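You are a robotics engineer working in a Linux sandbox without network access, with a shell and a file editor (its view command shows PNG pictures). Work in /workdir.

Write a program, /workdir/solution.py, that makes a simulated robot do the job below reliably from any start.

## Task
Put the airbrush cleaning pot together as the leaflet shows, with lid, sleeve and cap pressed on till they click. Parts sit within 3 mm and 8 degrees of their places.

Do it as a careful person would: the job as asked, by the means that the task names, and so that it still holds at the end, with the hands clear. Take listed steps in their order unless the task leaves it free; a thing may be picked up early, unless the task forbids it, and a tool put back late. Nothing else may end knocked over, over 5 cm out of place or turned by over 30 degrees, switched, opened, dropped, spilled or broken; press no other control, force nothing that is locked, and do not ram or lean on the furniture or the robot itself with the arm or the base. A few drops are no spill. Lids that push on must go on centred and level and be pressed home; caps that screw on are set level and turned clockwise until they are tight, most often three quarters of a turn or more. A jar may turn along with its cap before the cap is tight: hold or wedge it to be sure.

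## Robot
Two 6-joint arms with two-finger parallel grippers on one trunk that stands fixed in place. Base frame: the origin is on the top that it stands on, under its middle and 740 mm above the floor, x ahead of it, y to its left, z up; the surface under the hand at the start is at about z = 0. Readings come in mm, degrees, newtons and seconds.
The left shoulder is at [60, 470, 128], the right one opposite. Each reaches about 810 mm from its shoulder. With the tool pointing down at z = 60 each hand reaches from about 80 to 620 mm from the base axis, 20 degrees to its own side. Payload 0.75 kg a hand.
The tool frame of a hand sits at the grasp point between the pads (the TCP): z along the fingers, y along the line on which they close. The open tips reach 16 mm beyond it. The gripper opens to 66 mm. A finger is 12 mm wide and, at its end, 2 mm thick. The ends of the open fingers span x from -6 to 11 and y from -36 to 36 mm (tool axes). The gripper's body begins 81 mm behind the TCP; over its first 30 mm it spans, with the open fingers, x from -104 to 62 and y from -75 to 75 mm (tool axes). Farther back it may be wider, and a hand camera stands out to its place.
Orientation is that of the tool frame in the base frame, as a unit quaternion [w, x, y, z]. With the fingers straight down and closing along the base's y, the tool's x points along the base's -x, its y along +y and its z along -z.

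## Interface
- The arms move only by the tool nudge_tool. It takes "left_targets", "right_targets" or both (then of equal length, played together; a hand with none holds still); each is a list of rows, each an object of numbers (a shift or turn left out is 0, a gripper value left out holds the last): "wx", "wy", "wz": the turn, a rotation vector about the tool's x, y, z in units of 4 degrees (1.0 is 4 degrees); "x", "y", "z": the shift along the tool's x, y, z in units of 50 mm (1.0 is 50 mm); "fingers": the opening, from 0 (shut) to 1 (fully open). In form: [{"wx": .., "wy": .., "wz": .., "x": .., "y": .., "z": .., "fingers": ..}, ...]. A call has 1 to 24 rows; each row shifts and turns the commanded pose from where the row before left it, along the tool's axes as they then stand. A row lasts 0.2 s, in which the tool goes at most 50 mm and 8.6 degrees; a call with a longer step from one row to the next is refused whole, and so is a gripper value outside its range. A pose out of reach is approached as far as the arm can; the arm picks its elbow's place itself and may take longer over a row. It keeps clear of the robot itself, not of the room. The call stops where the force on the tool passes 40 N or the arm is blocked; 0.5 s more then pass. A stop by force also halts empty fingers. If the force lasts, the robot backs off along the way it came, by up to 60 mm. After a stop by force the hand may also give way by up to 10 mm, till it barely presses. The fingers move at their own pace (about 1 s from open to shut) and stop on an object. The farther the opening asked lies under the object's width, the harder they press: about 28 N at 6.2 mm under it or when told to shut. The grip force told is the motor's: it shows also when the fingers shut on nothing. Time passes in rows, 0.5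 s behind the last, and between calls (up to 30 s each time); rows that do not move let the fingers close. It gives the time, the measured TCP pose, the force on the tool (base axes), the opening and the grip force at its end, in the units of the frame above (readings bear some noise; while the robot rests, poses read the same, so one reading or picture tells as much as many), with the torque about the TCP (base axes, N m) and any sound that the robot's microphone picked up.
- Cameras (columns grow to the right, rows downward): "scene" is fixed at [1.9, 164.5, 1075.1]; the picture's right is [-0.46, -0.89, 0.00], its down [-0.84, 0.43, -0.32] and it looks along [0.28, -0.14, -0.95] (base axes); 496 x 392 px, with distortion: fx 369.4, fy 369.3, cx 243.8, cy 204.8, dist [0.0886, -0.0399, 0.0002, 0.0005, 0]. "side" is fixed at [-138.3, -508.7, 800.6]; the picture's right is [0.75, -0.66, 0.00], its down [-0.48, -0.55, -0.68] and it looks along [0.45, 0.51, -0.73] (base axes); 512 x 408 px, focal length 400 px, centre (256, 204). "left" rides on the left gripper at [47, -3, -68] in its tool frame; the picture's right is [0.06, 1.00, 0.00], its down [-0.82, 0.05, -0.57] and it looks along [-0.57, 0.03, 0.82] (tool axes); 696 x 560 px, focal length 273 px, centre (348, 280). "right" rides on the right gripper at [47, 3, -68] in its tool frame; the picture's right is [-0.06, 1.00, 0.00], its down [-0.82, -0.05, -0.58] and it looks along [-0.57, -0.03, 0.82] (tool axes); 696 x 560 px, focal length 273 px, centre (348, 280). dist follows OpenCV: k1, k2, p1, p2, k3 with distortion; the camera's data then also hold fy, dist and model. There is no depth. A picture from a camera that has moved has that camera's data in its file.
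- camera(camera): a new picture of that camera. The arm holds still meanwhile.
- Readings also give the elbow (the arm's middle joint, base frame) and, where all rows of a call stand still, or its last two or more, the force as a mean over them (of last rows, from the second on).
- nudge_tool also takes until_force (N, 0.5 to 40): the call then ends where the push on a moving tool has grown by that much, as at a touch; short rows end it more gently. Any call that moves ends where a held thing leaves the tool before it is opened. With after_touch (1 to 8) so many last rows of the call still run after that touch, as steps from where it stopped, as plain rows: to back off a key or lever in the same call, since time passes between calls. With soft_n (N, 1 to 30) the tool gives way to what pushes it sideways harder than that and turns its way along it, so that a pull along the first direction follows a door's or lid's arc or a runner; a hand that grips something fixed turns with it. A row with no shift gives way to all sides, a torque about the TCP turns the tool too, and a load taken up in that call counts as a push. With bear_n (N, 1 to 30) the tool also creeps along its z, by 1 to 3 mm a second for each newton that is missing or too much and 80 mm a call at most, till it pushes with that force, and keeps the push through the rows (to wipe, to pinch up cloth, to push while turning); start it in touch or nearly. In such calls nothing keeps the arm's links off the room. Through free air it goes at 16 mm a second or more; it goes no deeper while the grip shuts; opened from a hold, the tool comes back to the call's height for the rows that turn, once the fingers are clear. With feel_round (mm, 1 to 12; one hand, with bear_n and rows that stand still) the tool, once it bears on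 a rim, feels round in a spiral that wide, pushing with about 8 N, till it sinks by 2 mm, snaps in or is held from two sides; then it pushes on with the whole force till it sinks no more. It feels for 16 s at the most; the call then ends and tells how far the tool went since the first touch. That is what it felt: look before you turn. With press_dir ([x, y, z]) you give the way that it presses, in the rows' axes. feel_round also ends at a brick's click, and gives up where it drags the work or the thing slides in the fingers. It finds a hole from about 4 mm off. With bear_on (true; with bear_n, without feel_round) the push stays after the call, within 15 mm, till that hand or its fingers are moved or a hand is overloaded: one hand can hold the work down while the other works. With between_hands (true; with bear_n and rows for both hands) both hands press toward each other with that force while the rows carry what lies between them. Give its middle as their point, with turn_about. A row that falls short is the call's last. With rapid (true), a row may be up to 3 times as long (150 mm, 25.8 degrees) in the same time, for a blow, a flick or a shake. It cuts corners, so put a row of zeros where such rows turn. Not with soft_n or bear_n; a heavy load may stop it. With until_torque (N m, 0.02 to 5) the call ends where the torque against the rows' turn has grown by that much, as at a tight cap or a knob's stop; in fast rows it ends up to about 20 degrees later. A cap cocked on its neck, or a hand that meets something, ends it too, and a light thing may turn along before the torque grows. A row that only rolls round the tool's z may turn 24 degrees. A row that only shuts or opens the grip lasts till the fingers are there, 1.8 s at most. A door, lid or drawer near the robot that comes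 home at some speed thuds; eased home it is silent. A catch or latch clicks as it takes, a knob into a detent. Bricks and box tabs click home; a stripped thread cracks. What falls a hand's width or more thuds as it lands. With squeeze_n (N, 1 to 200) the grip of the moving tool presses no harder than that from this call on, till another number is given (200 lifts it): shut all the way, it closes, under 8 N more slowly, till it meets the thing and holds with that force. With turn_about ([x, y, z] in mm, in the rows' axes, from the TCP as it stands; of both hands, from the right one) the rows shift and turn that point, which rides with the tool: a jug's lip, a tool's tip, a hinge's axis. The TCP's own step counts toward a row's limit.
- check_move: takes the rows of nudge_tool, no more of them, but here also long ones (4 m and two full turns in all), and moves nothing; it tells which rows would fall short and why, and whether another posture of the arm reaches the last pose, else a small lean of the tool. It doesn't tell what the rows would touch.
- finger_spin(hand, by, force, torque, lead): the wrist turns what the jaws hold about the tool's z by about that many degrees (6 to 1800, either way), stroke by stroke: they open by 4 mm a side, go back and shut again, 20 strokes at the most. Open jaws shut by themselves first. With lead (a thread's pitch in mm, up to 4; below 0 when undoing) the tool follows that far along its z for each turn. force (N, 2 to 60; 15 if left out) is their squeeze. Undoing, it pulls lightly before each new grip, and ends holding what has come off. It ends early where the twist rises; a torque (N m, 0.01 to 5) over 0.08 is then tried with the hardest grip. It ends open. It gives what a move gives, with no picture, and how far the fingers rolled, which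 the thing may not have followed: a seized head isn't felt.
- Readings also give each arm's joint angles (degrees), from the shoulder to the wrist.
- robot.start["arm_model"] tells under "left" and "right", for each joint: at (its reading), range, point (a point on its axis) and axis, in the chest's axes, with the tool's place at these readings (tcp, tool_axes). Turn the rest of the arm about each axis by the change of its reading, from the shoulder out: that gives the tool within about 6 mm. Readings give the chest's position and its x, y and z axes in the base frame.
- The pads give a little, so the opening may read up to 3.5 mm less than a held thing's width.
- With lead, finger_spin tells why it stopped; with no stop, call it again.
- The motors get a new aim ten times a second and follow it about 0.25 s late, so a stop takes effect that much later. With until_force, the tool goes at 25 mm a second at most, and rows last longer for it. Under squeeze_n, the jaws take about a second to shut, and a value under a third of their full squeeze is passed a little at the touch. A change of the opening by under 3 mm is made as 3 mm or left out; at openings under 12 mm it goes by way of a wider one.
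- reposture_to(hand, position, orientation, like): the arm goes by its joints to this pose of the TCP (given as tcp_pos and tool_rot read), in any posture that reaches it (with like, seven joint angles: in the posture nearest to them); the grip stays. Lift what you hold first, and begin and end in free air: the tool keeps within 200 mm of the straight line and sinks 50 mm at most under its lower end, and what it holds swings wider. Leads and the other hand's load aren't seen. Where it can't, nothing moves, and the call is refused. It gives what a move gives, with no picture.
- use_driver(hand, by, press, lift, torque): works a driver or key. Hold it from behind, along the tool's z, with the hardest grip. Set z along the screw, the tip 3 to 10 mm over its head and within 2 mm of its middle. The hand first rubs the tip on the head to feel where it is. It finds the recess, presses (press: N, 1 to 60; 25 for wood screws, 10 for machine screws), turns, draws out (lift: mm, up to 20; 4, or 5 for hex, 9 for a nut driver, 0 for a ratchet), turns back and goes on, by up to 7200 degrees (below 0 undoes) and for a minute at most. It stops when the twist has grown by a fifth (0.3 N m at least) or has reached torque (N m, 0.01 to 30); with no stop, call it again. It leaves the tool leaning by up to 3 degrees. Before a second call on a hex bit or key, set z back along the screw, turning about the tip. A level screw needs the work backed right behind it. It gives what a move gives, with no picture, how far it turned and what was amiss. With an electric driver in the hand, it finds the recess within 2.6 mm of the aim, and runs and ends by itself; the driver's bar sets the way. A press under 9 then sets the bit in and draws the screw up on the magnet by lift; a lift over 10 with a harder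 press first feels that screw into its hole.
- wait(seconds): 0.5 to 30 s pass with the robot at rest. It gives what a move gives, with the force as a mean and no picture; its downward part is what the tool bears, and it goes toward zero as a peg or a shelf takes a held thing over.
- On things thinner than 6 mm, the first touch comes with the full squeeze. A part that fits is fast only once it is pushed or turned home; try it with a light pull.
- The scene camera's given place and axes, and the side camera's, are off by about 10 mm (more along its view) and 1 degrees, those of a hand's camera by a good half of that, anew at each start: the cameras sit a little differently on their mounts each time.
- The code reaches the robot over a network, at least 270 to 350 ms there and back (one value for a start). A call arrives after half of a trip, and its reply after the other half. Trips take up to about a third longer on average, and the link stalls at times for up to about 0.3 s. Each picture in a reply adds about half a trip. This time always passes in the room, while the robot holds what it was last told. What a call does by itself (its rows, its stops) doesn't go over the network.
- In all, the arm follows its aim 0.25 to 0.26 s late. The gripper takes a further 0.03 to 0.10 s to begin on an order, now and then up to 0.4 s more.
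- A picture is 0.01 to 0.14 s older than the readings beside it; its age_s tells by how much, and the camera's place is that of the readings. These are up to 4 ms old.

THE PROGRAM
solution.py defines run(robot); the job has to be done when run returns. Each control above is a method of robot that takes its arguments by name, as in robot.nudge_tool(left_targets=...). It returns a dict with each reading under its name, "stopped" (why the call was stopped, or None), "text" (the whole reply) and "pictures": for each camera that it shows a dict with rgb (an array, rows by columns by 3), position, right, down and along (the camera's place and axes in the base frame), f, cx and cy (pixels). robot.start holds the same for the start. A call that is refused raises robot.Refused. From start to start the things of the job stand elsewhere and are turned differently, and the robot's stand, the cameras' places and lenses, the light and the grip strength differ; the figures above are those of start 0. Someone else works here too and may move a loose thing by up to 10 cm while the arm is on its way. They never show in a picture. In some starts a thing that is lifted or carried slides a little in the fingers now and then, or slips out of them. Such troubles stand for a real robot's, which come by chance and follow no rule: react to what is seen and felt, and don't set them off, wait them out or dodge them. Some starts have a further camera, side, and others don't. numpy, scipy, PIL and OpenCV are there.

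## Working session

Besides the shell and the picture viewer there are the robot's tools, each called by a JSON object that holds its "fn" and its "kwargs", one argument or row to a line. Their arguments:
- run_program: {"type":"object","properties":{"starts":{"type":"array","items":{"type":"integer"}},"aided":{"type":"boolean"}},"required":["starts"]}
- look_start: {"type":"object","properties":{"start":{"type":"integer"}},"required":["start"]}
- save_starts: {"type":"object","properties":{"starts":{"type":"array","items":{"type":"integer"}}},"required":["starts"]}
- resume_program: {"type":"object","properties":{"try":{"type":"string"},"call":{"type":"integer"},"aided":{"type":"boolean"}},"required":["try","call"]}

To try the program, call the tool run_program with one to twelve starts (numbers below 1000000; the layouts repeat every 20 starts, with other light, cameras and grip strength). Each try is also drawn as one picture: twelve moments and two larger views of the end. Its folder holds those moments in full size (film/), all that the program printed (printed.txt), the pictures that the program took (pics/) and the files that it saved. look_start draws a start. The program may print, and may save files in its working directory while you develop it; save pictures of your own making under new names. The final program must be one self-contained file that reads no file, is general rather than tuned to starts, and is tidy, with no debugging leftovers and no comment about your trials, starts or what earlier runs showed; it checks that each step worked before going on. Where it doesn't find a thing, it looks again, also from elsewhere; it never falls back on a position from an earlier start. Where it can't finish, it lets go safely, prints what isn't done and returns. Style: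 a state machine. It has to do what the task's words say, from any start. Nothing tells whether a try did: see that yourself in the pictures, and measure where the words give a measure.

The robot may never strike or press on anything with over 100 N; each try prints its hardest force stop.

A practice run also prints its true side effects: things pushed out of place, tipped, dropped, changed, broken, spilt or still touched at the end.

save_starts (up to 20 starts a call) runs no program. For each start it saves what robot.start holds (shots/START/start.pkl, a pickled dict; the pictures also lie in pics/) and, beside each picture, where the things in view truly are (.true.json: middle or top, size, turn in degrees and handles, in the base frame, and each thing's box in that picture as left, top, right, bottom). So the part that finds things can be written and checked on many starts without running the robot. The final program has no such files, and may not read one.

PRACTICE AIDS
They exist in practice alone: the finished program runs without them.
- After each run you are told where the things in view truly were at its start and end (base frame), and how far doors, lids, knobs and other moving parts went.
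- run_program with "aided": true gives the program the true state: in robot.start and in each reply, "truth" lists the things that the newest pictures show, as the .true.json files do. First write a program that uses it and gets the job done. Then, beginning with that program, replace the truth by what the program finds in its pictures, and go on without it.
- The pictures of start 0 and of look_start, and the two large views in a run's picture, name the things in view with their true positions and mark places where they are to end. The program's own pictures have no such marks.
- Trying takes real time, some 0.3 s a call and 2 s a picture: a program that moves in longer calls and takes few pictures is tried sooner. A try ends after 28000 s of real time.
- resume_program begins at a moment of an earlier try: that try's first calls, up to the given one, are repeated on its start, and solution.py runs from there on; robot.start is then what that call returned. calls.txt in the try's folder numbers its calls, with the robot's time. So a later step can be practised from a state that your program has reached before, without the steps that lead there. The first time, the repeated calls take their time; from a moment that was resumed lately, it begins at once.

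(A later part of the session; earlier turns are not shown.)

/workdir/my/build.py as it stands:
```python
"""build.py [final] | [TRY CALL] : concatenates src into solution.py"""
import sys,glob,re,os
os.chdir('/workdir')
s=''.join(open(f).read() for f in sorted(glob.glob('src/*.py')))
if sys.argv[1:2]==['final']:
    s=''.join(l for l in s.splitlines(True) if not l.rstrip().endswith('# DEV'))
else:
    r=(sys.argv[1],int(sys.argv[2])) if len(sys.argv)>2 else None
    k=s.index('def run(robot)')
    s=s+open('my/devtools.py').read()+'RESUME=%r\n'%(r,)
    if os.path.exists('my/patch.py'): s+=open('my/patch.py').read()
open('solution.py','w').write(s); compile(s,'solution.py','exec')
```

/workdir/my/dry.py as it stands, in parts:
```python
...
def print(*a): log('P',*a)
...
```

View /workdir/runs/050_start5106/film.png

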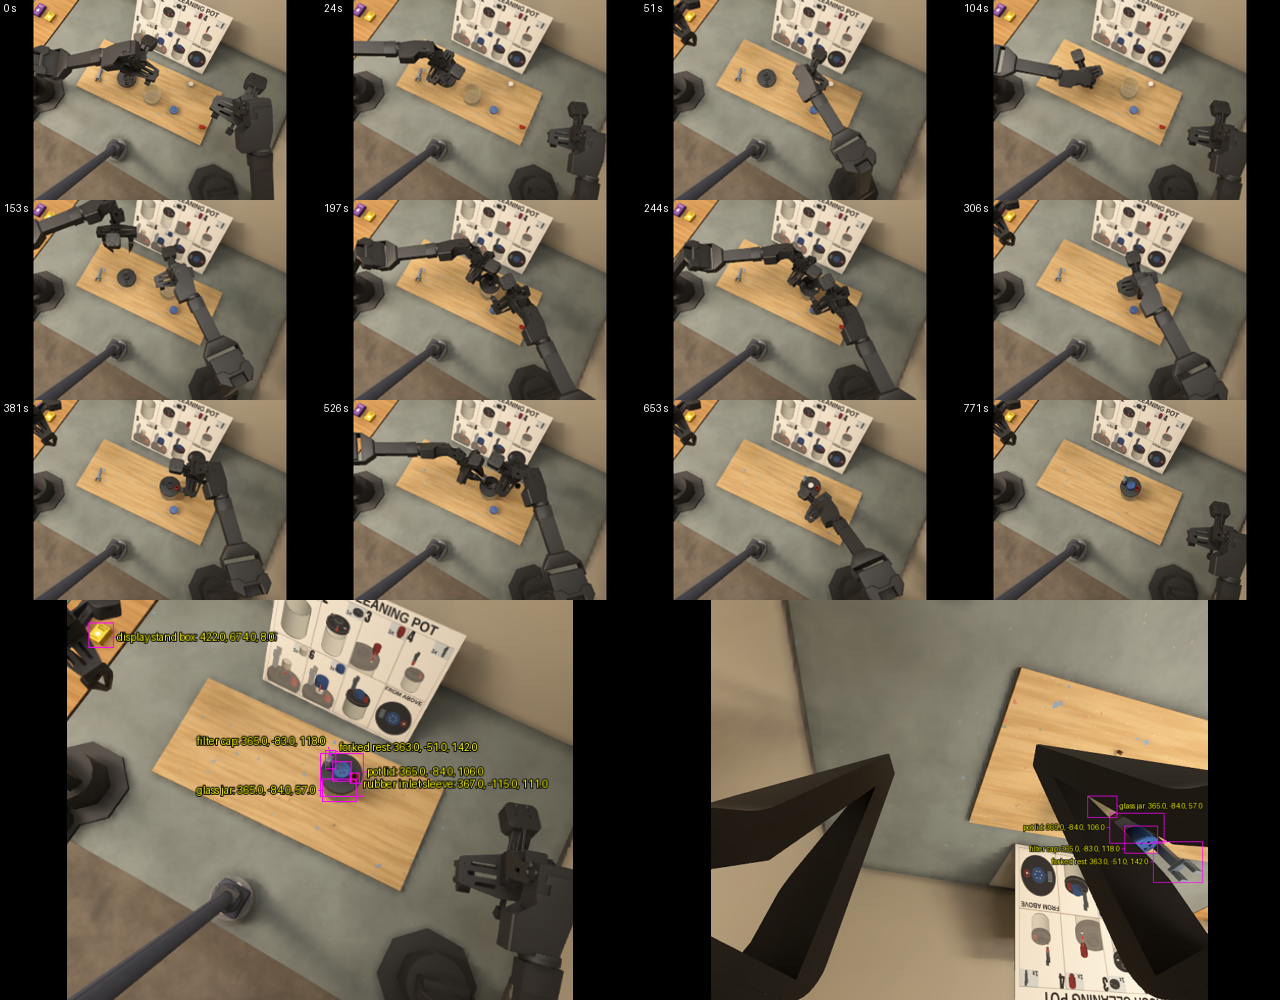

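```bash
cd /workdir; python my/build.py final; python my/unused.py; awk 'length>120' solution.py; grep -n -i -E "DEV|patch|truth|open\(|pickle|import " solution.py; wc -l solution.py; md5sum solution.py; cp solution.py final_051.py; sed -n 1,430p solution.py
```

```text
unused def run 2080
unused local edges 794 {'eye'}
undefined set()
no docstring ['outline']
5:import itertools
6:from dataclasses import dataclass
7:from functools import cached_property
9:import cv2
10:import numpy as np
11:from scipy.spatial.transform import Rotation
451:            patch = self.image[row - half:row + half + 1, column - half:column + half + 1]
452:            scores = cv2.matchTemplate(padded[row:row + 2 * span + 1, column:column + 2 * span + 1], patch,
958:    """The work board, found as the largest patch of wood in front of the robot."""
968:        patch = BENCH[labels == 1 + stats[1:, cv2.CC_STAT_AREA].argmax()]
969:        middle, _, angle = cv2.minAreaRect(patch[:, :2].astype(np.float32))
2082 solution.py
88df80e7bb85fc52d2fd445c1dcce30a  solution.py
"""Puts the airbrush cleaning pot together: lid, inlet sleeve, rest, felt filter, cap.

Lengths are in mm and angles in degrees.  A pose is a 4 x 4 matrix in the base frame.
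"""
import itertools
from dataclasses import dataclass
from functools import cached_property

import cv2
import numpy as np
from scipy.spatial.transform import Rotation

SIDES = ("left", "right")
EX, EY, EZ = np.eye(3)


# ---------------------------------------------------------------------------- geometry

def turn(vector):
    """Rotation matrix (or matrices) of a rotation vector."""
    return Rotation.from_rotvec(np.radians(vector)).as_matrix()


def turn_of(matrix):
    """Rotation vector (or vectors) of a rotation matrix."""
    return np.degrees(Rotation.from_matrix(matrix).as_rotvec())


def about(axis, angle):
    """Rotation matrix (or matrices) about axis number 0, 1 or 2."""
    angle = np.radians(angle)
    i, j = (axis + 1) % 3, (axis + 2) % 3
    matrix = np.zeros(np.shape(angle) + (3, 3))
    matrix[..., axis, axis] = 1
    matrix[..., i, i] = matrix[..., j, j] = np.cos(angle)
    matrix[..., j, i] = np.sin(angle)
    matrix[..., i, j] = -np.sin(angle)
    return matrix


def pose(position=(0, 0, 0), axes=np.eye(3)):
    shape = np.broadcast_shapes(np.shape(position)[:-1], np.shape(axes)[:-2])
    matrix = np.zeros(shape + (4, 4))
    matrix[..., :3, :3], matrix[..., :3, 3], matrix[..., 3, 3] = axes, position, 1
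    return matrix


def inverse(frame):
    axes = np.swapaxes(frame[..., :3, :3], -1, -2)
    return pose(-(axes @ frame[..., :3, 3:])[..., 0], axes)


def apply(frame, points):
    """Points (n x 3, or one) given in the frame's axes, in the axes that the frame is given in."""
    if frame.ndim > 2:
        return points @ np.swapaxes(frame[..., :3, :3], -1, -2) + frame[..., None, :3, 3]
    return points @ frame[:3, :3].T + frame[:3, 3]


def shifted(frame, shift):
    return pose(frame[..., :3, 3] + shift, frame[..., :3, :3])


def between(first, second, share):
    """The pose that lies the given share of the way from one pose to another."""
    step = turn_of(first[:3, :3].T @ second[:3, :3])
    share = np.asarray(share, float)[..., None]
    return pose(first[:3, 3] + share * (second[:3, 3] - first[:3, 3]), first[:3, :3] @ turn(share * step))


def gap(first, second):
    """Distance and angle from one pose to another."""
    return size(second[:3, 3] - first[:3, 3]), size(turn_of(first[:3, :3].T @ second[:3, :3]))


def size(vector):
    return np.linalg.norm(vector, axis=-1)


def unit(vector):
    return vector / (size(vector)[..., None] + 1e-12)


def heading(vector):
    return np.degrees(np.arctan2(vector[..., 1], vector[..., 0]))


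def angle_between(first, second):
    return np.degrees(np.arccos(np.clip(np.sum(unit(first) * unit(second), -1), -1, 1)))


def hand_axes(azimuth, lean=0.0):
    """Tool axes with the fingers down and the camera facing the azimuth; leaning lowers the camera."""
    return about(2, azimuth) @ about(1, 180 - np.asarray(lean, float))


# ---------------------------------------------------------------------------- kinematics

class Chain:
    """One arm's kinematics, as its motors read them or, given a fit, as they truly are.

    A fit holds six joint offsets, the foot's shift (3) and tilt (2) and two link length errors.
    """

    JOINTS = [0, 1, 3, 4, 5, 6]
    NO_FIT = np.zeros(13)

    def __init__(self, start, side):
        model = start["arm_model"][side]
        chest = pose(start["chest position"], np.array(start["chest axes"]).T)
        points = apply(chest, np.array(model["point"]))[self.JOINTS]
        way = np.sign(model["axis"][0][2])
        self.signs = np.array([way, 1, 1, way, 1, way])
        self.low, self.high = np.sort(np.array(model["range"])[self.JOINTS] * self.signs[:, None]).T
        self.shoulder = points[1]
        upper = points[2] - points[1]
        self.upper, self.fore = size(upper), size(points[4] - points[2])
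        self.hand = size(apply(chest, np.array(model["tcp"])) - points[4])
        at = np.array(model["at"])[self.JOINTS] * self.signs
        upper = (about(2, at[0]) @ about(1, at[1])).T @ upper
        self.crook = np.degrees(np.arctan2(upper[0], upper[2]))

    def foot(self, fit):
        return pose(self.shoulder + fit[6:9], about(0, fit[9]) @ about(1, fit[10]))

    def links(self, joints, fit=NO_FIT):
        """Elbow, wrist and tool pose at these joint readings."""
        q = np.moveaxis(joints + fit[:6], -1, 0)
        foot = self.foot(fit)
        waist = foot[:3, :3] @ about(2, q[0])
        elbow = foot[:3, 3] + (waist @ about(1, q[1] + self.crook))[..., 2] * (self.upper + fit[11])
        fore = waist @ about(1, q[1] + q[2])
        wrist = elbow + fore[..., 2] * (self.fore + fit[12])
        axes = fore @ about(2, q[3]) @ about(1, q[4]) @ about(2, q[5])
        return elbow, wrist, pose(wrist + axes[..., 2] * self.hand, axes)

    def corner(self, joints):
        """The bend of the upper arm, which swings out backward when the hand comes near the shoulder."""
        upward = (about(2, joints[..., 0]) @ about(1, joints[..., 1]))[..., 2]
        return self.shoulder + upward * self.upper * np.cos(np.radians(self.crook))

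    def tool(self, joints, fit=NO_FIT):
        return self.links(joints, fit)[2]

    def joints(self, tool, fit=NO_FIT):
        """Joint readings at which the tool has this pose; out of reach, the elbow comes out straight."""
        tool = inverse(self.foot(fit)) @ tool
        wrist = tool[..., :3, 3] - tool[..., :3, 2] * self.hand
        upper, fore = self.upper + fit[11], self.fore + fit[12]
        bend = np.arccos(np.clip((size(wrist) ** 2 - upper ** 2 - fore ** 2) / (2 * upper * fore), -1, 1))
        rise = np.arctan2(size(wrist[..., :2]), wrist[..., 2])
        rise -= np.arctan2(fore * np.sin(bend), upper + fore * np.cos(bend))
        q = [heading(wrist), np.degrees(rise) - self.crook, np.degrees(bend) + self.crook]
        m = np.swapaxes(about(2, q[0]) @ about(1, q[1] + q[2]), -1, -2) @ tool[..., :3, :3]
        q += [heading(m[..., :2, 2]), np.degrees(np.arccos(np.clip(m[..., 2, 2], -1, 1))),
              np.degrees(np.arctan2(m[..., 2, 1], -m[..., 2, 0]))]
        return np.stack(q, -1) - fit[:6]

    def jacobian(self, joints, point=np.zeros(3)):
        """Shift of a point of the tool and turn of the tool for each degree of each joint (6 x 6)."""
        tools = self.tool(joints + np.vstack([np.zeros(6), np.eye(6) * 0.01]))
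        places = apply(tools, np.array([point], float))[:, 0]
        return np.hstack([places[1:] - places[0], turn_of(tools[1:, :3, :3] @ tools[0, :3, :3].T)]).T / 0.01


def read_pose(reply, side):
    w, x, y, z = reply[side + "_tool_rot"]
    return pose(reply[side + "_tcp_pos"], Rotation.from_quat([x, y, z, w]).as_matrix())


def camera_pose(picture):
    axes = np.array([picture["right"], picture["down"], picture["along"]]).T
    return pose(picture["position"], Rotation.from_matrix(axes).as_matrix())


def rows_along(poses):
    """Rows for nudge_tool that lead from the first pose through the others."""
    rows = []
    for step in inverse(poses[:-1]) @ poses[1:]:
        values = np.r_[step[:3, 3] / 50, turn_of(step[:3, :3]) / 4]
        rows.append(dict(zip(("x", "y", "z", "wx", "wy", "wz"), map(float, values))))
    return rows


# ---------------------------------------------------------------------------- hand cameras

BOARD_Z = 12.0
WOOD = np.float32([200, 158, 102])  # the colour that each camera is balanced to show the board in
OPEN = 66.0
FINGERTIPS = np.array([2.5, 0.0, 15.8])
# One finger in tool axes, y counted from its pad: three edges of its outline, and convex pieces that cover it.
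FINGER_EDGES = [((13.9, 14.06, -12.57), (7.85, 1.17, 17.29), 14, 0.0, 0.92),
                ((5.14, -0.03, 15.8), (-1.68, -0.08, 15.72), 8, 0.2, 0.8),
                ((-1.68, -0.08, 15.72), (-17.47, 4.36, -27.6), 24, 0.05, 1.0)]
FINGER_CUTS = [(15.9, -1.8, 7.0, -0.1, 1.6), (-12.6, -12.2, 14.2, 2.6, 14.4), (-30.0, -18.8, 19.5, 4.4, 20.0),
               (-48.0, -26.0, 28.0, 5.5, 25.0), (-74.0, -27.0, 22.0, 5.5, 27.0)]


def finger_cuts(opening):
    """Corners of the fingers' cross-sections: finger x section x corner x 3."""
    return np.array([[[(x, way * (opening / 2 + y), z) for x in (x0, x1) for y in (y0, y1)]
                      for z, x0, x1, y0, y1 in FINGER_CUTS] for way in (-1, 1)])


def finger_distance(points, opening):
    """About how far points, in tool axes, lie outside the fingers."""
    x, y, z = points[..., 0], np.abs(points[..., 1]) - opening / 2, points[..., 2]
    heights, *limits = np.array(FINGER_CUTS[::-1]).T
    x0, x1, y0, y1 = (np.interp(z, heights, limit) for limit in limits)
    return np.max([x0 - x, x - x1, y0 - y, y - y1, z - heights[-1]], 0)


def sample(image, pixels):
    """The image's values at pixel places of any shape."""
    count = pixels.size // 2
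    flat = np.zeros((count // 512 + 1, 512, 2), np.float32)
    flat.reshape(-1, 2)[:count] = pixels.reshape(-1, 2)
    values = cv2.remap(image, flat, None, cv2.INTER_LINEAR, borderMode=cv2.BORDER_REPLICATE)
    return values.reshape((-1,) + image.shape[2:])[:count].reshape(pixels.shape[:-1] + image.shape[2:])


def blur(image, width):
    return cv2.GaussianBlur(image, (0, 0), width)


class Lens:
    """A camera's focal length, centre and distortion."""

    def __init__(self, picture):
        self.focal = np.array([picture["f"], picture.get("fy", picture["f"])])
        self.centre = np.array([picture["cx"], picture["cy"]]) - 0.5
        self.matrix = np.array([[self.focal[0], 0, self.centre[0]], [0, self.focal[1], self.centre[1]], [0, 0, 1]])
        self.distortion = np.asarray(picture.get("dist", np.zeros(5)), float)

    def pixels(self, points):
        """Pixels of points given in the camera's axes."""
        flat = points[..., :2] / np.maximum(points[..., 2:], 2.0)
        if self.distortion.any():
            square = np.minimum(np.sum(flat ** 2, -1, keepdims=True), 1.5)
            flat = flat * (1 + self.distortion[0] * square + self.distortion[1] * square ** 2)
        return flat * self.focal + self.centre

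    def rays(self, pixels):
        flat = (pixels - self.centre) / self.focal
        if self.distortion.any():
            flat = cv2.undistortPoints(pixels.reshape(-1, 1, 2).astype(float), self.matrix, self.distortion)
        return np.concatenate([flat.reshape(pixels.shape), np.ones(pixels.shape[:-1] + (1,))], -1)


class Rig:
    """What is known of one arm and its camera: the chain's fit (13), the hand's shift (3), the camera's turn (3)."""

    SPREAD = np.array([1.2, 1.0, 1.0, 2.5, 2.0, 2.0, 1.5, 1.5, 1.5, 0.4, 0.4, 0.6, 0.6] + [0.6] * 3 + [0.25] * 3)

    def __init__(self, start, side):
        self.side = side
        self.chain = Chain(start, side)
        self.told_mount = inverse(read_pose(start, side)) @ camera_pose(start["pictures"][side])
        self.finger_mount = self.told_mount
        self.values = np.zeros(len(self.SPREAD))
        self.gains, self.wood = np.ones(3, np.float32), np.log(WOOD + 8)

    def tool(self, joints, values=None):
        """The tool's true pose at these joint readings."""
        values = self.values if values is None else values
        return self.chain.tool(joints, values[:13]) @ pose(values[13:16])

    def joints(self, tool):
        """The joint readings at which the tool truly has this pose."""
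        return self.chain.joints(tool @ pose(-self.values[13:16]), self.values[:13])

    def mount(self, values=None):
        """The camera's pose in the tool's axes."""
        values = self.values if values is None else values
        return pose(FINGERTIPS, turn(values[16:])) @ pose(-FINGERTIPS) @ self.finger_mount

    def camera(self, joints, values=None):
        return self.tool(joints, values) @ self.mount(values)

    def fit_readings(self, readings, pictures):
        """Finds where the pictures' data put the camera on the hand; a single reading is too noisy for that."""
        mounts = inverse(np.array(readings)) @ np.array([camera_pose(picture) for picture in pictures])
        self.told_mount = pose(mounts[:, :3, 3].mean(0), Rotation.from_matrix(mounts[:, :3, :3]).mean().as_matrix())

    def fit_fingers(self, views):
        """Finds the camera's true place on the hand from the outline of the open fingers."""
        lens = views[0].lens
        grey = blur(np.mean([view.rgb.mean(2) for view in views], 0), 0.8)
        points, tangents = [], []
        for way, (first, last, count, low, high) in itertools.product((-1, 1), FINGER_EDGES):
            first, last = ((np.array(end) + EY * OPEN / 2) * (1, way, 1) for end in (first, last))
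            points += list(first + np.linspace(low, high, count)[:, None] * (last - first))
            tangents += [way * (last - first)] * count
        points, tangents = np.array(points), unit(np.array(tangents))

        def mount_at(change):
            return pose(self.told_mount[:3, 3] + change[:3], turn(change[3:]) @ self.told_mount[:3, :3])

        def outline(change):
            return outline_pixels(lens, inverse(mount_at(change)), points, tangents)

        normals = outline(np.zeros(6))[1]
        shifts = np.array(list(itertools.product(np.arange(-21, 22, 1.5), repeat=3)))
        pixels = lens.pixels(apply(inverse(self.told_mount), points - shifts[:, None]))
        shade = np.log(grey + 15)
        contrast = np.clip(sample(shade, pixels + 3 * normals) - sample(shade, pixels - 3 * normals), -0.5, 0.7)
        change = np.r_[shifts[contrast.mean(1).argmax()], 0, 0, 0]
        hold = 0.3 / np.array([8, 8, 8, 0.5, 0.5, 0.5])
        for reach in (8, 5, 3, 2, 2):
            pixels, normals = outline(change)
            steps = np.arange(-reach - 0.75, reach + 0.8, 0.25)
            profile = sample(grey, pixels[:, None] + steps[:, None] * normals[:, None])
            offsets, strength = peak(profile[:, 6:] - profile[:, :-6], steps[3:-3])
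            slopes = np.array([np.sum((outline(change + step)[0] - pixels) * normals, 1) / 0.01
                               for step in np.eye(6) * 0.01]).T
            change = change + robust_step(slopes, offsets, strength > 8, reach / 5, hold, -change)
        self.finger_mount = mount_at(change)
        return np.median(np.abs(offsets)) < 0.5


def outline_pixels(lens, frame, points, tangents):
    """Pixels of an outline's points, and its normals there; frame leads into the camera's axes."""
    pixels = lens.pixels(apply(frame, points))
    along = unit(lens.pixels(apply(frame, points + 0.01 * tangents)) - pixels)
    return pixels, along[:, ::-1] * (-1, 1)


def peak(scores, steps):
    """Place and height of each row's highest peak."""
    best = scores.max(1)
    near = np.abs(steps - steps[scores.argmax(1), None]) < 1.8
    weights = np.clip(scores - 0.6 * best[:, None], 0, None) * near + 1e-9
    return (weights * steps).sum(1) / weights.sum(1), best


def robust_step(slopes, misses, weights, scale, hold, pull):
    """The least-squares step that discounts outliers; hold ties each unknown to its entry of pull."""
    step = np.zeros(slopes.shape[1])
    for softness in (4, 2, 1, 1):
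        trust = weights / (1 + ((misses - slopes @ step) / (scale * softness)) ** 2)
        normal = slopes.T @ (slopes * trust[:, None]) + np.diag(hold ** 2)
        step = np.linalg.solve(normal, slopes.T @ (misses * trust) + hold ** 2 * pull)
    return step


class View:
    """A picture, and where the camera truly was when it took it."""

    def __init__(self, picture, rig=None, opening=OPEN):
        self.rig, self.opening = rig, opening
        self.rgb = np.float32(picture["rgb"]) * (rig.gains if rig else 1)
        self.burnt = picture["rgb"].max(2) > 250
        self.lens = Lens(picture)
        self.told = camera_pose(picture)
        self.joints = rig.chain.joints(self.told @ inverse(rig.told_mount)) if rig else None
        self.jitter, self.screens = np.zeros(6), []

    @property
    def camera(self):
        if not self.rig:
            return self.told
        camera = self.rig.camera(self.joints)
        return pose(camera[:3, 3] + self.jitter[:3], turn(self.jitter[3:]) @ camera[:3, :3])

    @property
    def tool(self):
        return self.camera @ inverse(self.rig.mount())

    def correct(self, change):
        """Moves the camera, and with it all that the picture shows."""
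        camera, unjittered = change @ self.camera, self.rig.camera(self.joints)
        self.jitter = np.r_[camera[:3, 3] - unjittered[:3, 3], turn_of(camera[:3, :3] @ unjittered[:3, :3].T)]

    def pixels(self, points):
        return self.lens.pixels(apply(inverse(self.camera), points))

    def clear(self, margin=3):
        """Mask of the pixels that the hand's own fingers leave free."""
        mask = np.ones(self.rgb.shape[:2], np.uint8)
        if self.rig:
            for cuts in self.lens.pixels(apply(inverse(self.rig.mount()), finger_cuts(self.opening))):
                for piece in zip(cuts[:-1], cuts[1:]):
                    cv2.fillConvexPoly(mask, cv2.convexHull(np.round(np.vstack(piece)).astype(np.int32)), 0)
        return cv2.erode(mask, np.ones((2 * margin + 1,) * 2, np.uint8), borderValue=0)

    def shows(self, points, others=()):
        """Which points lie in the picture, not hidden by the fingers or by a (shape, pose) of others or screens."""
        camera = self.camera
        local = apply(inverse(camera), points)
        pixels = self.lens.pixels(local)
        shown = (local[:, 2] > 15) & (pixels > 5).all(1) & (pixels < np.array(self.rgb.shape[1::-1]) - 6).all(1)
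        steps = np.minimum(np.arange(10, 112, 2.5), size(local)[:, None] - 2)
        rays = apply(self.rig.mount(), (unit(local)[:, None] * steps[..., None]).reshape(-1, 3))
        shown &= finger_distance(rays, self.opening).reshape(steps.shape).min(1) > 1.0
        rays = points[:, None] + np.arange(1.5, 110, 2.5)[:, None] * unit(camera[:3, 3] - points)[:, None]
        for part, place in [*others, *self.screens]:
            shown &= part.distance(apply(inverse(place), rays)).min(1) > 0.4
        return shown

    @cached_property
    def tones(self):
        """Each pixel's redness, blueness and lightness, compared with the board's."""
        shades = np.log(blur(self.rgb, 0.7) + 8)
        wood = (self.wood() > 0) & ~self.burnt
        if wood.sum() > 4000:
            self.rig.wood = np.median(shades[wood][::7], 0)
        return (shades - self.rig.wood) @ np.array([[1, 0, 0], [-1, -1, 1], [0, 1, 0]], np.float32)

    def wood(self):
        """Mask of the pixels that show the board, with its paint specks."""
        red, green, blue = np.moveaxis(blur(self.rgb, 1.5) + 4, -1, 0)
        other = (blue > 0.7 * red) | (red < 90) | (green < 0.55 * red)
        _, labels, stats, _ = cv2.connectedComponentsWithStats(other.astype(np.uint8))
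        speck = (stats[:, cv2.CC_STAT_AREA] < 500)[labels] & (green > 75)
        return cv2.erode((~other | speck).astype(np.uint8) & self.clear(), np.ones((7, 7), np.uint8))


# ---------------------------------------------------------------------------- calibration on the board's grain

class Grain:
    """The board's fine texture in one view, as it would look from straight above."""

    def __init__(self, view, middle, scale, half):
        self.view, self.scale, self.half = view, scale, half
        self.corner = middle[:2] - (190, 380)
        shape = (int(380 / scale), int(760 / scale))
        camera = view.camera
        plane = np.c_[EX * scale, EY * scale, np.r_[self.corner, BOARD_Z] - camera[:3, 3]]
        self.warp = view.lens.matrix @ camera[:3, :3].T @ plane
        shade = np.log(blur(view.rgb, 0.6 * scale) + 10)
```

```bash
cd /workdir; sed -n 430,745p solution.py
```

```text
        shade = np.log(blur(view.rgb, 0.6 * scale) + 10)
        shade = cv2.warpPerspective(shade, self.warp, shape, flags=cv2.INTER_LINEAR | cv2.WARP_INVERSE_MAP)
        mask = cv2.warpPerspective(view.wood(), self.warp, shape, flags=cv2.INTER_NEAREST | cv2.WARP_INVERSE_MAP)
        depth = self.warp[2, 0] * np.arange(shape[0]) + self.warp[2, 1] * np.arange(shape[1])[:, None] + self.warp[2, 2]
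        mask = (mask * (depth > 20) * (depth < 380)).astype(np.float32)
        fine, broad = (blur(shade * mask[..., None], width) / (blur(mask, width)[..., None] + 1e-3) for width in (1, 5))
        self.image = (fine - broad) * mask[..., None]
        self.inner = cv2.erode(mask, np.ones((2 * half + 1,) * 2, np.uint8), borderValue=0) > 0
        detail = sum(cv2.cornerMinEigenVal(channel, half) for channel in cv2.split(self.image)) * self.inner
        tops = (detail == cv2.dilate(detail, np.ones((half + 1,) * 2, np.uint8))) & (detail > 1e-5)
        self.spots = np.argwhere(tops)[np.argsort(-detail[tops])]

    def pixels(self, places):
        return cv2.perspectiveTransform(places[None].astype(float), self.warp)[0]

    def match(self, other, reach, count):
        """Pixels of the same spots of the board in this view and the other one, or None."""
        half, span = self.half, self.half + reach
        padded = cv2.copyMakeBorder(other.image, span, span, span, span, cv2.BORDER_CONSTANT)
        here, there = [], []
        for row, column in self.spots[other.inner[tuple(self.spots.T)]][:count]:
            patch = self.image[row - half:row + half + 1, column - half:column + half + 1]
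            scores = cv2.matchTemplate(padded[row:row + 2 * span + 1, column:column + 2 * span + 1], patch,
                                       cv2.TM_CCOEFF_NORMED)
            _, best, _, (u, v) = cv2.minMaxLoc(scores)
            if best < 0.5 or min(u, v) == 0 or max(u, v) == 2 * reach:
                continue
            s = scores[v - 1:v + 2, u - 1:u + 2]
            mixed = (s[2, 2] + s[0, 0] - s[0, 2] - s[2, 0]) / 4
            curve = np.array([[s[1, 2] + s[1, 0] - 2 * best, mixed], [mixed, s[2, 1] + s[0, 1] - 2 * best]])
            if np.linalg.det(curve) > 1e-6:
                fraction = -np.linalg.solve(curve, [s[1, 2] - s[1, 0], s[2, 1] - s[0, 1]]) / 2
                here.append((column, row))
                there.append(np.array([column + u, row + v]) - reach + np.clip(fraction, -1, 1))
        if len(here) < 10:
            return None
        here, there = np.array(here, float), np.array(there)
        agree = cv2.findHomography(here, there, cv2.RANSAC, 1.5)[1]
        if agree is None or agree.sum() < max(9, 0.3 * len(here)):
            return None
        agree = agree.ravel() > 0
        return self.view, other.view, self.pixels(here[agree]), other.pixels(there[agree])


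class Calibration:
    """Fits both arms' joint offsets and camera mounts so that all pictures of the board agree."""

    JITTER = np.array([0.15] * 3 + [0.03] * 3)

    def __init__(self, rigs, middle):
        self.rigs, self.middle = rigs, middle
        self.grains, self.ties = [], []

    def fit(self, views):
        """Calibrates, coarse and then fine.  True if both arms are well tied in."""
        for scale, half, reach, count in ((1.6, 11, 34, 40), (1.2, 11, 8, 50), (0.7, 13, 5, 90)):
            self.grains = [Grain(view, self.middle, scale, half) for view in views]
            pairs = {tuple(sorted(pair)) for first, grain in enumerate(self.grains)
                     for pair in itertools.product([first], self.partners(grain))}
            ties = [self.grains[first].match(self.grains[second], reach, count) for first, second in sorted(pairs)]
            self.ties = [tie for tie in ties if tie]
            if not self.ties:
                return False
            miss = self.solve(6, scale)
        tied = [view.rig for view in self.views()]
        across = sum(first.rig is not second.rig for first, second, _, _ in self.ties)
        return miss < 0.6 and across >= 2 and all(tied.count(rig) >= 5 for rig in self.rigs)

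    def partners(self, grain):
        """Indices of the views that share most of the board with this one, for each arm."""
        chosen = []
        for rig in self.rigs:
            shared = [(other.inner[tuple(grain.spots.T)].sum(), index) for index, other in enumerate(self.grains)
                      if other.view.rig is rig and other is not grain]
            best = sorted(shared, reverse=True)[:3 if rig is grain.view.rig else 1]
            chosen += [index for count, index in best if count >= 12]
        return chosen

    def views(self):
        return list(dict.fromkeys(view for tie in self.ties for view in tie[:2]))

    def solve(self, rounds, scale):
        """Adjusts the rigs and the views to the ties.  Returns the median miss, in pixels."""
        views = self.views()
        count, width = len(views), len(Rig.SPREAD)
        spread = np.r_[np.tile(Rig.SPREAD, 2), np.tile(self.JITTER, count)]
        for left in range(rounds, 0, -1):
            normal, pull, miss = self.normal_equations(views, 0.7 * scale * left)
            chain = np.hstack([np.zeros((6 * count, 2 * width)), np.eye(6 * count)])
            for index, rig in enumerate(self.rigs):
                own = [i for i, view in enumerate(views) if view.rig is rig]
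                if own:
                    rows = (6 * np.array(own)[:, None] + np.arange(6)).ravel()
                    chain[rows, index * width:(index + 1) * width] = self.slopes(rig, [views[i] for i in own])
            values = np.concatenate([rig.values for rig in self.rigs] + [view.jitter for view in views])
            values += np.linalg.solve(chain.T @ normal @ chain + np.diag(spread ** -2.0),
                                      chain.T @ pull - values / spread ** 2)
            for rig, own in zip(self.rigs, values[:2 * width].reshape(2, -1)):
                rig.values = own
            for view, own in zip(views, values[2 * width:].reshape(-1, 6)):
                view.jitter = own
        return miss

    @staticmethod
    def slopes(rig, views):
        """How each view's camera shifts and turns with each of the rig's values."""
        joints = np.array([view.joints for view in views])
        now = rig.camera(joints)
        columns = []
        for step in np.eye(len(rig.values)) * 0.01:
            moved = rig.camera(joints, rig.values + step)
            twist = turn_of(moved[:, :3, :3] @ np.swapaxes(now[:, :3, :3], 1, 2))
            columns.append(np.hstack([moved[:, :3, 3] - now[:, :3, 3], twist]).ravel() / 0.01)
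        return np.array(columns).T

    def normal_equations(self, views, softness):
        """For the camera poses: a spot seen in one view, carried over the board into another, must meet itself."""
        cameras = {view: view.camera for view in views}
        normal, pull, misses = np.zeros((6 * len(views),) * 2), np.zeros(6 * len(views)), []
        for first, second, here, there in self.ties:
            rays = first.lens.rays(here) @ cameras[first][:3, :3].T
            out = rays * (BOARD_Z - cameras[first][2, 3]) / rays[:, 2:]
            back = cameras[first][:3, 3] + out - cameras[second][:3, 3]
            local = back @ cameras[second][:3, :3]
            miss = there - second.lens.pixels(local)
            by_depth = -local[:, :2, None] / local[:, 2:, None]
            by_local = np.concatenate([np.tile(np.eye(2), (len(here), 1, 1)), by_depth], 2)
            by_spot = by_local * (second.lens.focal / local[:, 2:])[..., None] @ cameras[second][:3, :3].T
            by_first = by_spot @ (np.eye(3) - out[:, :, None] * EZ / out[:, 2:, None])
            slopes = np.concatenate([by_first, np.radians(np.cross(out[:, None], by_first)),
                                     -by_spot, np.radians(np.cross(by_spot, back[:, None]))], 2).reshape(-1, 12)
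            trust = np.repeat(1 / (softness ** 2 + np.sum(miss ** 2, 1)), 2)
            index = np.r_[np.arange(6) + 6 * views.index(first), np.arange(6) + 6 * views.index(second)]
            normal[np.ix_(index, index)] += slopes.T @ (slopes * trust[:, None])
            pull[index] += slopes.T @ (miss.ravel() * trust)
            misses.append(size(miss))
        return normal, pull, np.median(np.concatenate(misses))


# ---------------------------------------------------------------------------- moving the arms

class Trouble(Exception):
    """A step has not worked.  The weight tells how much of the program's patience that uses up."""

    def __init__(self, message, weight=1):
        super().__init__(message)
        self.weight = weight


class Link:
    """The robot, with its latest readings and a count of the clicks that it has heard."""

    def __init__(self, robot):
        self.robot, self.reply, self.clicks = robot, robot.start, 0

    def call(self, control, **arguments):
        """Uses one of the robot's controls, and notes its readings and sounds."""
        try:
            reply = getattr(self.robot, control)(**arguments)
        except self.robot.Refused as refusal:
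            raise Trouble(f"{control} was refused: {refusal}") from refusal
        if "time" in reply:
            self.reply = reply
        heard = " ".join(line for line in reply["text"].splitlines() if line.startswith("heard"))
        self.clicks += "snap" in heard or "click" in heard
        return reply

    def picture(self, camera):
        return self.call("camera", camera=camera)["pictures"][camera]


class Arm:
    """Moves one arm to true poses, making up for the droop and the friction of its joints."""

    FRICTION = np.array([0.19, 0.92, 0.42, 0.14, 0.21, 0.21])
    STIFFNESS = np.radians([140, 230, 270, 64, 130, 15]) * 1000
    DROOP = np.array([0.0, 1.3, 0.7, 0.0, 0.0, 0.0]) / 500

    def __init__(self, link, side):
        self.link, self.side, self.way = link, side, 1 if side == "left" else -1
        self.rig = Rig(link.reply, side)
        self.chain = self.rig.chain
        self.play = np.zeros(6)
        self.aim = self.joints - self.droop(self.joints)
        self.shunned = []  # poses that have led to trouble

    @property
    def joints(self):
        return self.chain.joints(read_pose(self.link.reply, self.side))

    @property
    def tool(self):
        return self.rig.tool(self.joints)

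    @property
    def camera(self):
        return self.rig.camera(self.joints)

    @property
    def opening(self):
        return self.link.reply[self.side + "_grip_width"]

    @property
    def force(self):
        return np.array(self.link.reply[self.side + "_wrist_force"])

    def droop(self, joints):
        elbow, _, tool = self.chain.links(joints)
        lever = size(tool[:2, 3] - self.chain.shoulder[:2])
        return self.DROOP * (0, lever, lever - (elbow - self.chain.shoulder) @ about(2, joints[0])[:, 0], 0, 0, 0)

    def look(self):
        return View(self.link.picture(self.side), self.rig, self.opening)

    def nudge(self, rows, **options):
        """Plays rows.  Returns why they were stopped, if they were; the command then starts anew where the arm is."""
        stop = self.link.call("nudge_tool", **{self.side + "_targets": rows}, **options)["stopped"]
        if stop:
            self.aim, self.play = self.joints - self.droop(self.joints), np.zeros(6)
        return stop

    def send(self, aims, pace=1.0, pause=0):
        """Leads the command through these joint angles."""
        path = [self.aim]
        for aim in aims:
            probes = self.chain.tool(np.linspace(path[-1], aim, 9))
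            steps = np.array([gap(*pair) for pair in zip(probes, probes[1:])]).max(0) * 8
            path += list(np.linspace(path[-1], aim, 1 + max(1, int(np.ceil(max(steps / (36, 7)) / pace))))[1:])
        path += path[-1:] * pause
        rows = rows_along(self.chain.tool(np.array(path)))
        for first in range(0, len(rows), 24):
            if stop := self.nudge(rows[first:first + 24]):
                self.shunned.append(self.rig.tool(path[-1]))
                raise Trouble(f"the {self.side} arm was stopped: {stop}")
        self.aim = path[-1]

    def follow(self, path, pace=1.0, pause=1):
        """Moves in free air through these joint readings."""
        aims, last, play = [], self.joints, self.play
        for joints in path:
            way = np.clip((joints - last) / 0.06, -1, 1)
            play = play + np.abs(way) * (np.sign(way) * self.FRICTION - play)
            aims.append(joints - self.droop(joints) + play)
            step, last = joints - last, joints
        self.send(aims, pace, pause)
        wound = np.clip(self.aim + self.droop(self.joints) - self.joints, -self.FRICTION, self.FRICTION)
        self.play = np.where(np.abs(step) > 1.0, np.sign(step) * self.FRICTION, wound)
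        self.aim = self.joints - self.droop(self.joints) + self.play

    def line(self, target, pace=1.0, pause=1):
        """Moves the tool straight to a pose."""
        start = self.tool
        count = 1 + int(max(np.array(gap(start, target)) / (15, 6)))
        self.follow(self.rig.joints(between(start, target, np.arange(1, count + 1) / count)), pace, pause)

    def settle(self, target, point=FINGERTIPS, within=(0.5, 0.5, 1.0), tries=14):
        """Corrects until a point of the tool is where it would be at the target pose.  Returns the miss."""
        for left in range(tries, -1, -1):
            tool = self.tool
            miss = apply(target, point) - apply(tool, point)
            twist = turn_of(target[:3, :3] @ tool[:3, :3].T)
            if not left or size(miss / within) < 1 and size(twist) < 1.0:
                return miss
            slopes = self.chain.jacobian(self.joints, point)
            if size(twist) > 0.8:
                step = np.linalg.solve(slopes, np.r_[miss, twist])
            else:
                step = np.r_[np.linalg.solve(slopes[:3, :3], miss), 0, 0, 0]
            self.follow([self.joints + step], pause=0)

    def lower(self, target, point, rim):
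        """Lets a point of the tool sink, plumb and in small steps, to where it is at the target pose.

        It lingers above the height of a rim until it is well centred, and ends early where it is held up.
        """
        goal, lag = apply(target, point), 0.0
        sinking = np.linalg.solve(self.chain.jacobian(self.joints, point), np.r_[-EZ, 0, 0, 0])
        winding = 0.7 * self.FRICTION * np.clip(sinking / 0.06, -1, 1)
        self.send([self.aim + np.where(self.play * winding < winding ** 2, winding - self.play, 0)], 0.3)
        miss = goal - apply(self.tool, point)
        for _ in range(90):
            height = -miss[2]
            if height < 0.3 or lag > (4 if height < rim + 1.5 else 22):
                break
            step = 0.1 if rim + 0.6 < height < rim + 3 and size(miss[:2]) > 0.45 else 1.0
            twist = turn_of(target[:3, :3] @ self.tool[:3, :3].T)
            wish = np.r_[0.4 * miss[:2], -step, 0.2 * twist]
            self.send([self.aim + np.linalg.solve(self.chain.jacobian(self.joints, point), wish)])
            miss = goal - apply(self.tool, point)
            lag = 0.0 if -miss[2] < rim + 1.5 <= height else max(0.0, lag + step - height - miss[2])
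        self.play = self.aim + self.droop(self.joints) - self.joints

    def relax(self):
        """Unwinds the joints, which creep on for as long as they strain against their friction."""
        self.play = np.zeros(6)
        self.send([self.joints - self.droop(self.joints)], 0.4)

    def fingers(self, opening, squeeze=200):
        """Opens or shuts the fingers.  False if the force on the hand has stopped them."""
        return not self.nudge([{"fingers": min(opening / OPEN, 1)}], squeeze_n=squeeze)

    def push(self, point, forces, enough):
        """Pushes a point of the tool straight down, ever harder until it is enough, and eases off again.

        Each joint is wound up by as much as it gives under its share of the force, so the hand does not slide.
        """
        joints = self.joints
        slack = joints - self.droop(joints)
        winding = -np.degrees(self.chain.jacobian(joints, point)[2]) / self.STIFFNESS
        for force in forces:
            self.send([slack + force * winding], 0.2, pause=2)
            if enough() or size(self.force) > 35:
                break
        self.relax()

# ---------------------------------------------------------------------------- the parts' shapes
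```

```bash
cd /workdir; cat my/build.py; grep -n -B3 "^# ------" solution.py | cut -c1-90; sed -n '/^# -.* finding/,/^# -.* planning/p' solution.py
```

```text
"""build.py [final] | [TRY CALL] : concatenates src into solution.py"""
import sys,glob,re,os
os.chdir('/workdir')
s=''.join(open(f).read() for f in sorted(glob.glob('src/*.py')))
if sys.argv[1:2]==['final']:
    s=''.join(l for l in s.splitlines(True) if not l.rstrip().endswith('# DEV'))
else:
    r=(sys.argv[1],int(sys.argv[2])) if len(sys.argv)>2 else None
    k=s.index('def run(robot)')
    s=s+open('my/devtools.py').read()+'RESUME=%r\n'%(r,)
    if os.path.exists('my/patch.py'): s+=open('my/patch.py').read()
open('solution.py','w').write(s); compile(s,'solution.py','exec')
14-EX, EY, EZ = np.eye(3)
15-
16-
17:# ---------------------------------------------------------------------------- geometry
--
94-    return about(2, azimuth) @ about(1, 180 - np.asarray(lean, float))
95-
96-
97:# ---------------------------------------------------------------------------- kinemati
--
182-    return rows
183-
184-
185:# ---------------------------------------------------------------------------- hand ca
--
415-        return cv2.erode((~other | speck).astype(np.uint8) & self.clear(), np.ones((7,
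416-
417-
418:# ---------------------------------------------------------------------------- calibra
--
566-        return normal, pull, np.median(np.concatenate(misses))
567-
568-
569:# ---------------------------------------------------------------------------- moving 
--
742-                break
743-        self.relax()
744-
745:# ---------------------------------------------------------------------------- the par
--
915-CAP = Part("cap", [Round([(19.35, 0), (19.35, 22.5), (17.9, 24)])], (0, 90), [(-9, -0.
916-
917-
918:# ---------------------------------------------------------------------------- finding
--
1142-    return best
1143-
1144-
1145:# ---------------------------------------------------------------------------- planni
--
1475-    return plan
1476-
1477-
1478:# ---------------------------------------------------------------------------- lookin
--
1788-        return None
1789-
1790-
1791:# ---------------------------------------------------------------------------- the jo
# ---------------------------------------------------------------------------- finding the parts

STANDING = (6, 6, 0.6, 0.4, 0.4, 10)
ANY_WAY = (4, 4, 4, 8, 8, 8)


def overhead(views, images, places):
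    """Mean of the views' images at places in the room, and the weight of the views that show each place."""
    total, weights = 0, 1e-6
    for view, image in zip(views, images):
        local = apply(inverse(view.camera), places)
        weight = sample(view.clear(), view.lens.pixels(local)) * (local[..., 2] > 30) / (1 + (size(local) / 300) ** 4)
        total, weights = total + weight * sample(image, view.lens.pixels(local)), weights + weight
    return (total / weights).astype(np.float32), weights


def level_grid(middle, reach, step, height):
    xs, ys = (np.arange(-half, half + 0.01, step) + at for at, half in zip(middle, np.broadcast_to(reach, 2)))
    return np.stack(np.broadcast_arrays(xs[:, None], ys, height), -1)


BENCH = level_grid((340, 0), (300, 480), 3, BOARD_Z)


def balance(views):
    """Scales one camera's colours so that the board, the warmest large thing on the bench, comes out as WOOD."""
    images = [np.dstack([view.rgb, view.burnt]) for view in views]
    channels = [overhead(views, [image[..., index] for image in images], BENCH) for index in range(4)]
    colours = np.dstack([channel for channel, _ in channels])[channels[0][1] > 1e-4]
    if len(colours) < 7000:
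        raise Trouble("the bench is not in view")
    warmth = (colours[:, 0] + colours[:, 1] + 40) / (colours[:, 2] + 20)
    warm = colours[warmth > np.quantile(warmth, 0.75)]
    gains = WOOD / np.median(warm[warm[:, 3] <= np.quantile(warm[:, 3], 0.05), :3], 0)
    for view in views:
        view.rgb *= gains
    return gains


class Board:
    """The work board, found as the largest patch of wood in front of the robot."""

    HALF = np.array([145, 340])

    def __init__(self, views):
        wood = overhead(views, [view.wood() for view in views], BENCH)[0] > 0.25
        wood = cv2.morphologyEx(wood.astype(np.uint8), cv2.MORPH_OPEN, np.ones((5, 5), np.uint8))
        count, labels, stats, _ = cv2.connectedComponentsWithStats(wood)
        if count < 2 or stats[1:, cv2.CC_STAT_AREA].max() < 7000:
            raise Trouble("the work board was not found")
        patch = BENCH[labels == 1 + stats[1:, cv2.CC_STAT_AREA].argmax()]
        middle, _, angle = cv2.minAreaRect(patch[:, :2].astype(np.float32))
        self.middle = np.r_[middle, BOARD_Z]
        self.frame = pose(self.middle, about(2, (angle + 45) % 90 - 45))

    def beyond(self, points):
        """How far points lie beyond the board's edge, seen from above."""
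        return (np.abs(apply(inverse(self.frame), points)[..., :2]) - self.HALF).max(-1)

    def before_leaflet(self, points):
        """About how far points lie in front of the leaflet, which leans back behind the board."""
        return 166 + 0.2 * points[..., 2] - (points - self.middle) @ self.frame[:3, 0]

    def under(self, point):
        """The point of the board or the table that lies under this one."""
        return np.r_[point[:2], BOARD_Z * (self.beyond(point) < 0)]


def edge_image(part, view):
    """The channels in which the part's edges show: glass only takes the warmth out of what lies behind it."""
    image = blur(view.rgb, 0.6)
    return np.dstack([2.5 * (image[..., 0] - image[..., 2]), image[..., 0]]) if part is JAR else image


def seen_outline(part, place, view, others):
    points, tangents = part.outline(apply(inverse(place), view.camera[:3, 3]))
    shown = view.shows(apply(place, points), others)
    return points[shown], tangents[shown]


def nudged(place, change, pivot):
    """The pose shifted, and turned about a point that is given in its own axes."""
    centre = apply(place, pivot)
    return pose(centre + change[..., :3], turn(change[..., 3:])) @ pose(-centre) @ place


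def fit(part, place, views, spread, others=(), base=np.eye(4), reach=8):
    """Lays the part's outline on the edges in the views.  Returns its pose and the share of the outline found.

    The pose, and the spread that it may be off by, are given in the axes of base.
    """
    images = [edge_image(part, view) for view in views]
    change, found = np.zeros(6), np.zeros(0)
    for span in (reach, reach, reach * 0.6, 3, 2, 2):
        tries = nudged(place, change + np.vstack([np.zeros(6), np.eye(6) * 0.01]), part.middle)
        slopes, misses, weights = [], [], []
        for view, image in zip(views, images):
            points, tangents = seen_outline(part, base @ tries[0], view, others)
            frames = inverse(view.camera) @ base @ tries
            pixels, normals = outline_pixels(view.lens, frames[0], points, tangents)
            steps = np.arange(-span - 0.75, span + 0.8, 0.25)
            profile = sample(image, pixels[:, None] + steps[:, None] * normals[:, None])
            contrast = size(profile[:, 6:] - profile[:, :-6]) / (size(profile.mean(1, keepdims=True)) + 30)
            scores = np.minimum(contrast, 0.1 + contrast / 2) / (1 + (steps[3:-3] / span) ** 2 / 2)
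            offsets, strength = peak(scores, steps[3:-3])
            slopes.append(np.sum((view.lens.pixels(apply(frames[1:], points)) - pixels) * normals, 2).T / 0.01)
            misses.append(offsets)
            weights.append(np.clip(strength / 0.06 - 0.35, 0, 1))
        misses, weights = np.concatenate(misses), np.concatenate(weights)
        change += robust_step(np.vstack(slopes), misses, weights, span / 5, 1.5 / np.array(spread), -change)
        found = (np.abs(misses) < 1.0) * weights
    return nudged(place, change, part.middle), found.sum() / max(len(found), 24)


class Matcher:
    """Scores many poses of a part at once, by the edges of its colour that its outline would lie on."""

    def __init__(self, part, views, others=()):
        self.part, self.views, self.others, self.tensors = part, views, others, []
        for view in views:
            image = blur(np.dstack([view.tones * np.float32((2, 2, 0.6)), part.likeness(view)]), 1.0)
            dx, dy = (cv2.Sobel(image, -1, *order) / 8 for order in ((1, 0), (0, 1)))
            self.tensors.append(blur(np.dstack([(dx * dx).sum(2), 2 * (dx * dy).sum(2), (dy * dy).sum(2)]), 1.0))

    def scores(self, place, shifts):
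        """The score of the pose at each of these shifts."""
        total, count = np.zeros(len(shifts)), 0
        for view, tensor in zip(self.views, self.tensors):
            points, tangents = seen_outline(self.part, place, view, self.others)
            points, tangents = (values[::1 + len(points) // 110] for values in (points, tangents))
            x, y = outline_pixels(view.lens, inverse(view.camera) @ place, points, tangents)[1].T
            entries = sample(tensor, view.pixels(apply(place, points) + shifts[:, None]))
            across = np.sum(entries * np.c_[x * x, x * y, y * y], 2)
            strength = np.sqrt(np.maximum(1.5 * across - 0.5 * (entries[..., 0] + entries[..., 2]), 0))
            total, count = total + (strength / (strength + 0.05)).sum(1), count + len(points)
        return total / max(count, 30)

    def best(self, places, shifts, count, apart=5.0):
        """The best few of the poses that are turned well apart, each with its best shift."""
        scores, chosen = np.array([self.scores(place, shifts) for place in places]), []
        for index in np.argsort(-scores.max(1)):
            if len(chosen) < count and all(gap(places[index], other)[1] > apart for other in chosen):
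                chosen.append(shifted(places[index], shifts[scores[index].argmax()]))
        return chosen


def colour_match(part, place, views, others=()):
    """How well the colour suits the part where it would be seen."""
    inner = apply(place, part.skin + (part.middle - part.skin) * 0.25)
    inner = inner[part.distance(apply(inverse(place), inner)) < 0]
    values = np.concatenate([sample(part.likeness(view), view.pixels(inner[view.shows(inner, others)]))
                             for view in views])
    return values.sum() / max(len(values), 10)


@dataclass
class Sighting:
    """A pose of a part, and how well the pictures bear it out: about 1 at best, 0 if they do not show the part."""

    place: np.ndarray = None
    worth: float = 0.0
    askew: bool = False

    def __lt__(self, other):
        return self.worth < other.worth


def sighting(part, place, views, spread, others=(), reach=5):
    """Fits a pose and judges it.  Glass takes its colour from what lies behind it, so its outline may do."""
    place, share = fit(part, place, views, spread, others, reach=reach)
    colour = colour_match(part, place, views, others)
    if spread is ANY_WAY:
        return Sighting(place, (0.75 * share + 0.18 * colour) * (share > 0.7 and colour > 0.3), True)
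    shown = (share > 0.55 and colour > 0.3) or (part is JAR and share > 0.7)
    return Sighting(place, (0.8 * share + 0.2 * colour) * shown)


def sighting_askew(matcher, place):
    """The best sighting of a part that lies on something else, near a level pose."""
    part, shifts = matcher.part, np.array(list(itertools.product(np.arange(-6, 7, 2), repeat=3)))
    place = matcher.best([place], shifts * (1.5, 1.5, 2) + EZ * 8, 1)[0]
    for _ in range(2):
        place = fit(part, place, matcher.views, ANY_WAY, matcher.others, reach=12)[0]
        place = matcher.best(place @ pose(axes=about(2, np.arange(0, part.symmetry + 1, 8))), shifts / 3, 1)[0]
    return sighting(part, place, matcher.views, ANY_WAY, matcher.others)


def suspects(part, views, board, near, reach, rise):
    """The places within reach of a point where the views show most of the part's colour."""
    width = min(part.radius, part.height / 2 + 20) if part is not REST else 14
    places = level_grid(near, reach, 2.5, 0.0)
    places[..., 2] = BOARD_Z + rise + min(width, part.height) * 0.6
    likeness, weights = overhead(views, [part.likeness(view) for view in views], places)
    likeness *= np.minimum(weights / 0.2, 1)
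    score = (blur(likeness, width / 4.5) - blur(likeness, width / 1.5)) * np.where(board.beyond(places) < -8, 1, 0.4)
    score *= board.before_leaflet(places) > 0
    tops = (score == cv2.dilate(score, np.ones((11, 11), np.uint8))) & (score > 0.04)
    return [board.under(place) + EZ * rise for place in places[tops][np.argsort(-score[tops])[:3]]]


def best_views(views, point, count):
    """The views that show a point from nearest by."""
    around = point + np.vstack([np.eye(3), -np.eye(3)]) * 14
    worth = [view.shows(around).mean() ** 2 / size(view.camera[:3, 3] - point) for view in views]
    return [views[index] for index in np.argsort(worth)[::-1][:count] if worth[index] > 0]


def search(part, views, board, near, reach, others=(), rise=0.0, askew=False):
    """The best sighting of a part within reach of a point, so high over the board: level, or perhaps askew."""
    best = Sighting()
    for spot in suspects(part, views, board, near, reach, rise):
        close = best_views(views, spot + EZ * part.height / 3, 3)
        if not close:
            continue
        matcher = Matcher(part, close, others)
        places = [part.lying(spot, yaw, tilt) for tilt in ({0, *part.tilts} if rise else part.tilts)
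                  for yaw in (range(0, 360, 10) if tilt == 90 or part.symmetry else [0])]
        shifts = level_grid((0, 0), 8 + part.radius / 3, 1.5 + part.radius / 60, 0.0).reshape(-1, 3)
        places = matcher.best(places, shifts, 4, 15)
        best = max(best, *(sighting(part, place, close, STANDING, others) for place in places))
        if askew and best.worth < 0.85:
            best = max(best, *(sighting_askew(matcher, place) for place in places[:2]))
        if best.worth > 0.7:
            break
    return best


# ---------------------------------------------------------------------------- planning
```

```bash
cd /workdir; echo >> src/e_arm.py; python my/build.py final; grep -n -B3 "the parts' shapes" solution.py; cp solution.py final_051.py; md5sum solution.py; rm -rf src_050; cp -r src src_051; python - <<'EOF'
print([9000+101*k for k in range(20)], sorted((9000+101*k)%20 for k in range(20)))
EOF
```

```text
743-        self.relax()
744-
745-
746:# ---------------------------------------------------------------------------- the parts' shapes
fdd06ec002b204acd921b69c80f67d85  solution.py
[9000, 9101, 9202, 9303, 9404, 9505, 9606, 9707, 9808, 9909, 10010, 10111, 10212, 10313, 10414, 10515, 10616, 10717, 10818, 10919] [0, 1, 2, 3, 4, 5, 6, 7, 8, 9, 10, 11, 12, 13, 14, 15, 16, 17, 18, 19]
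```

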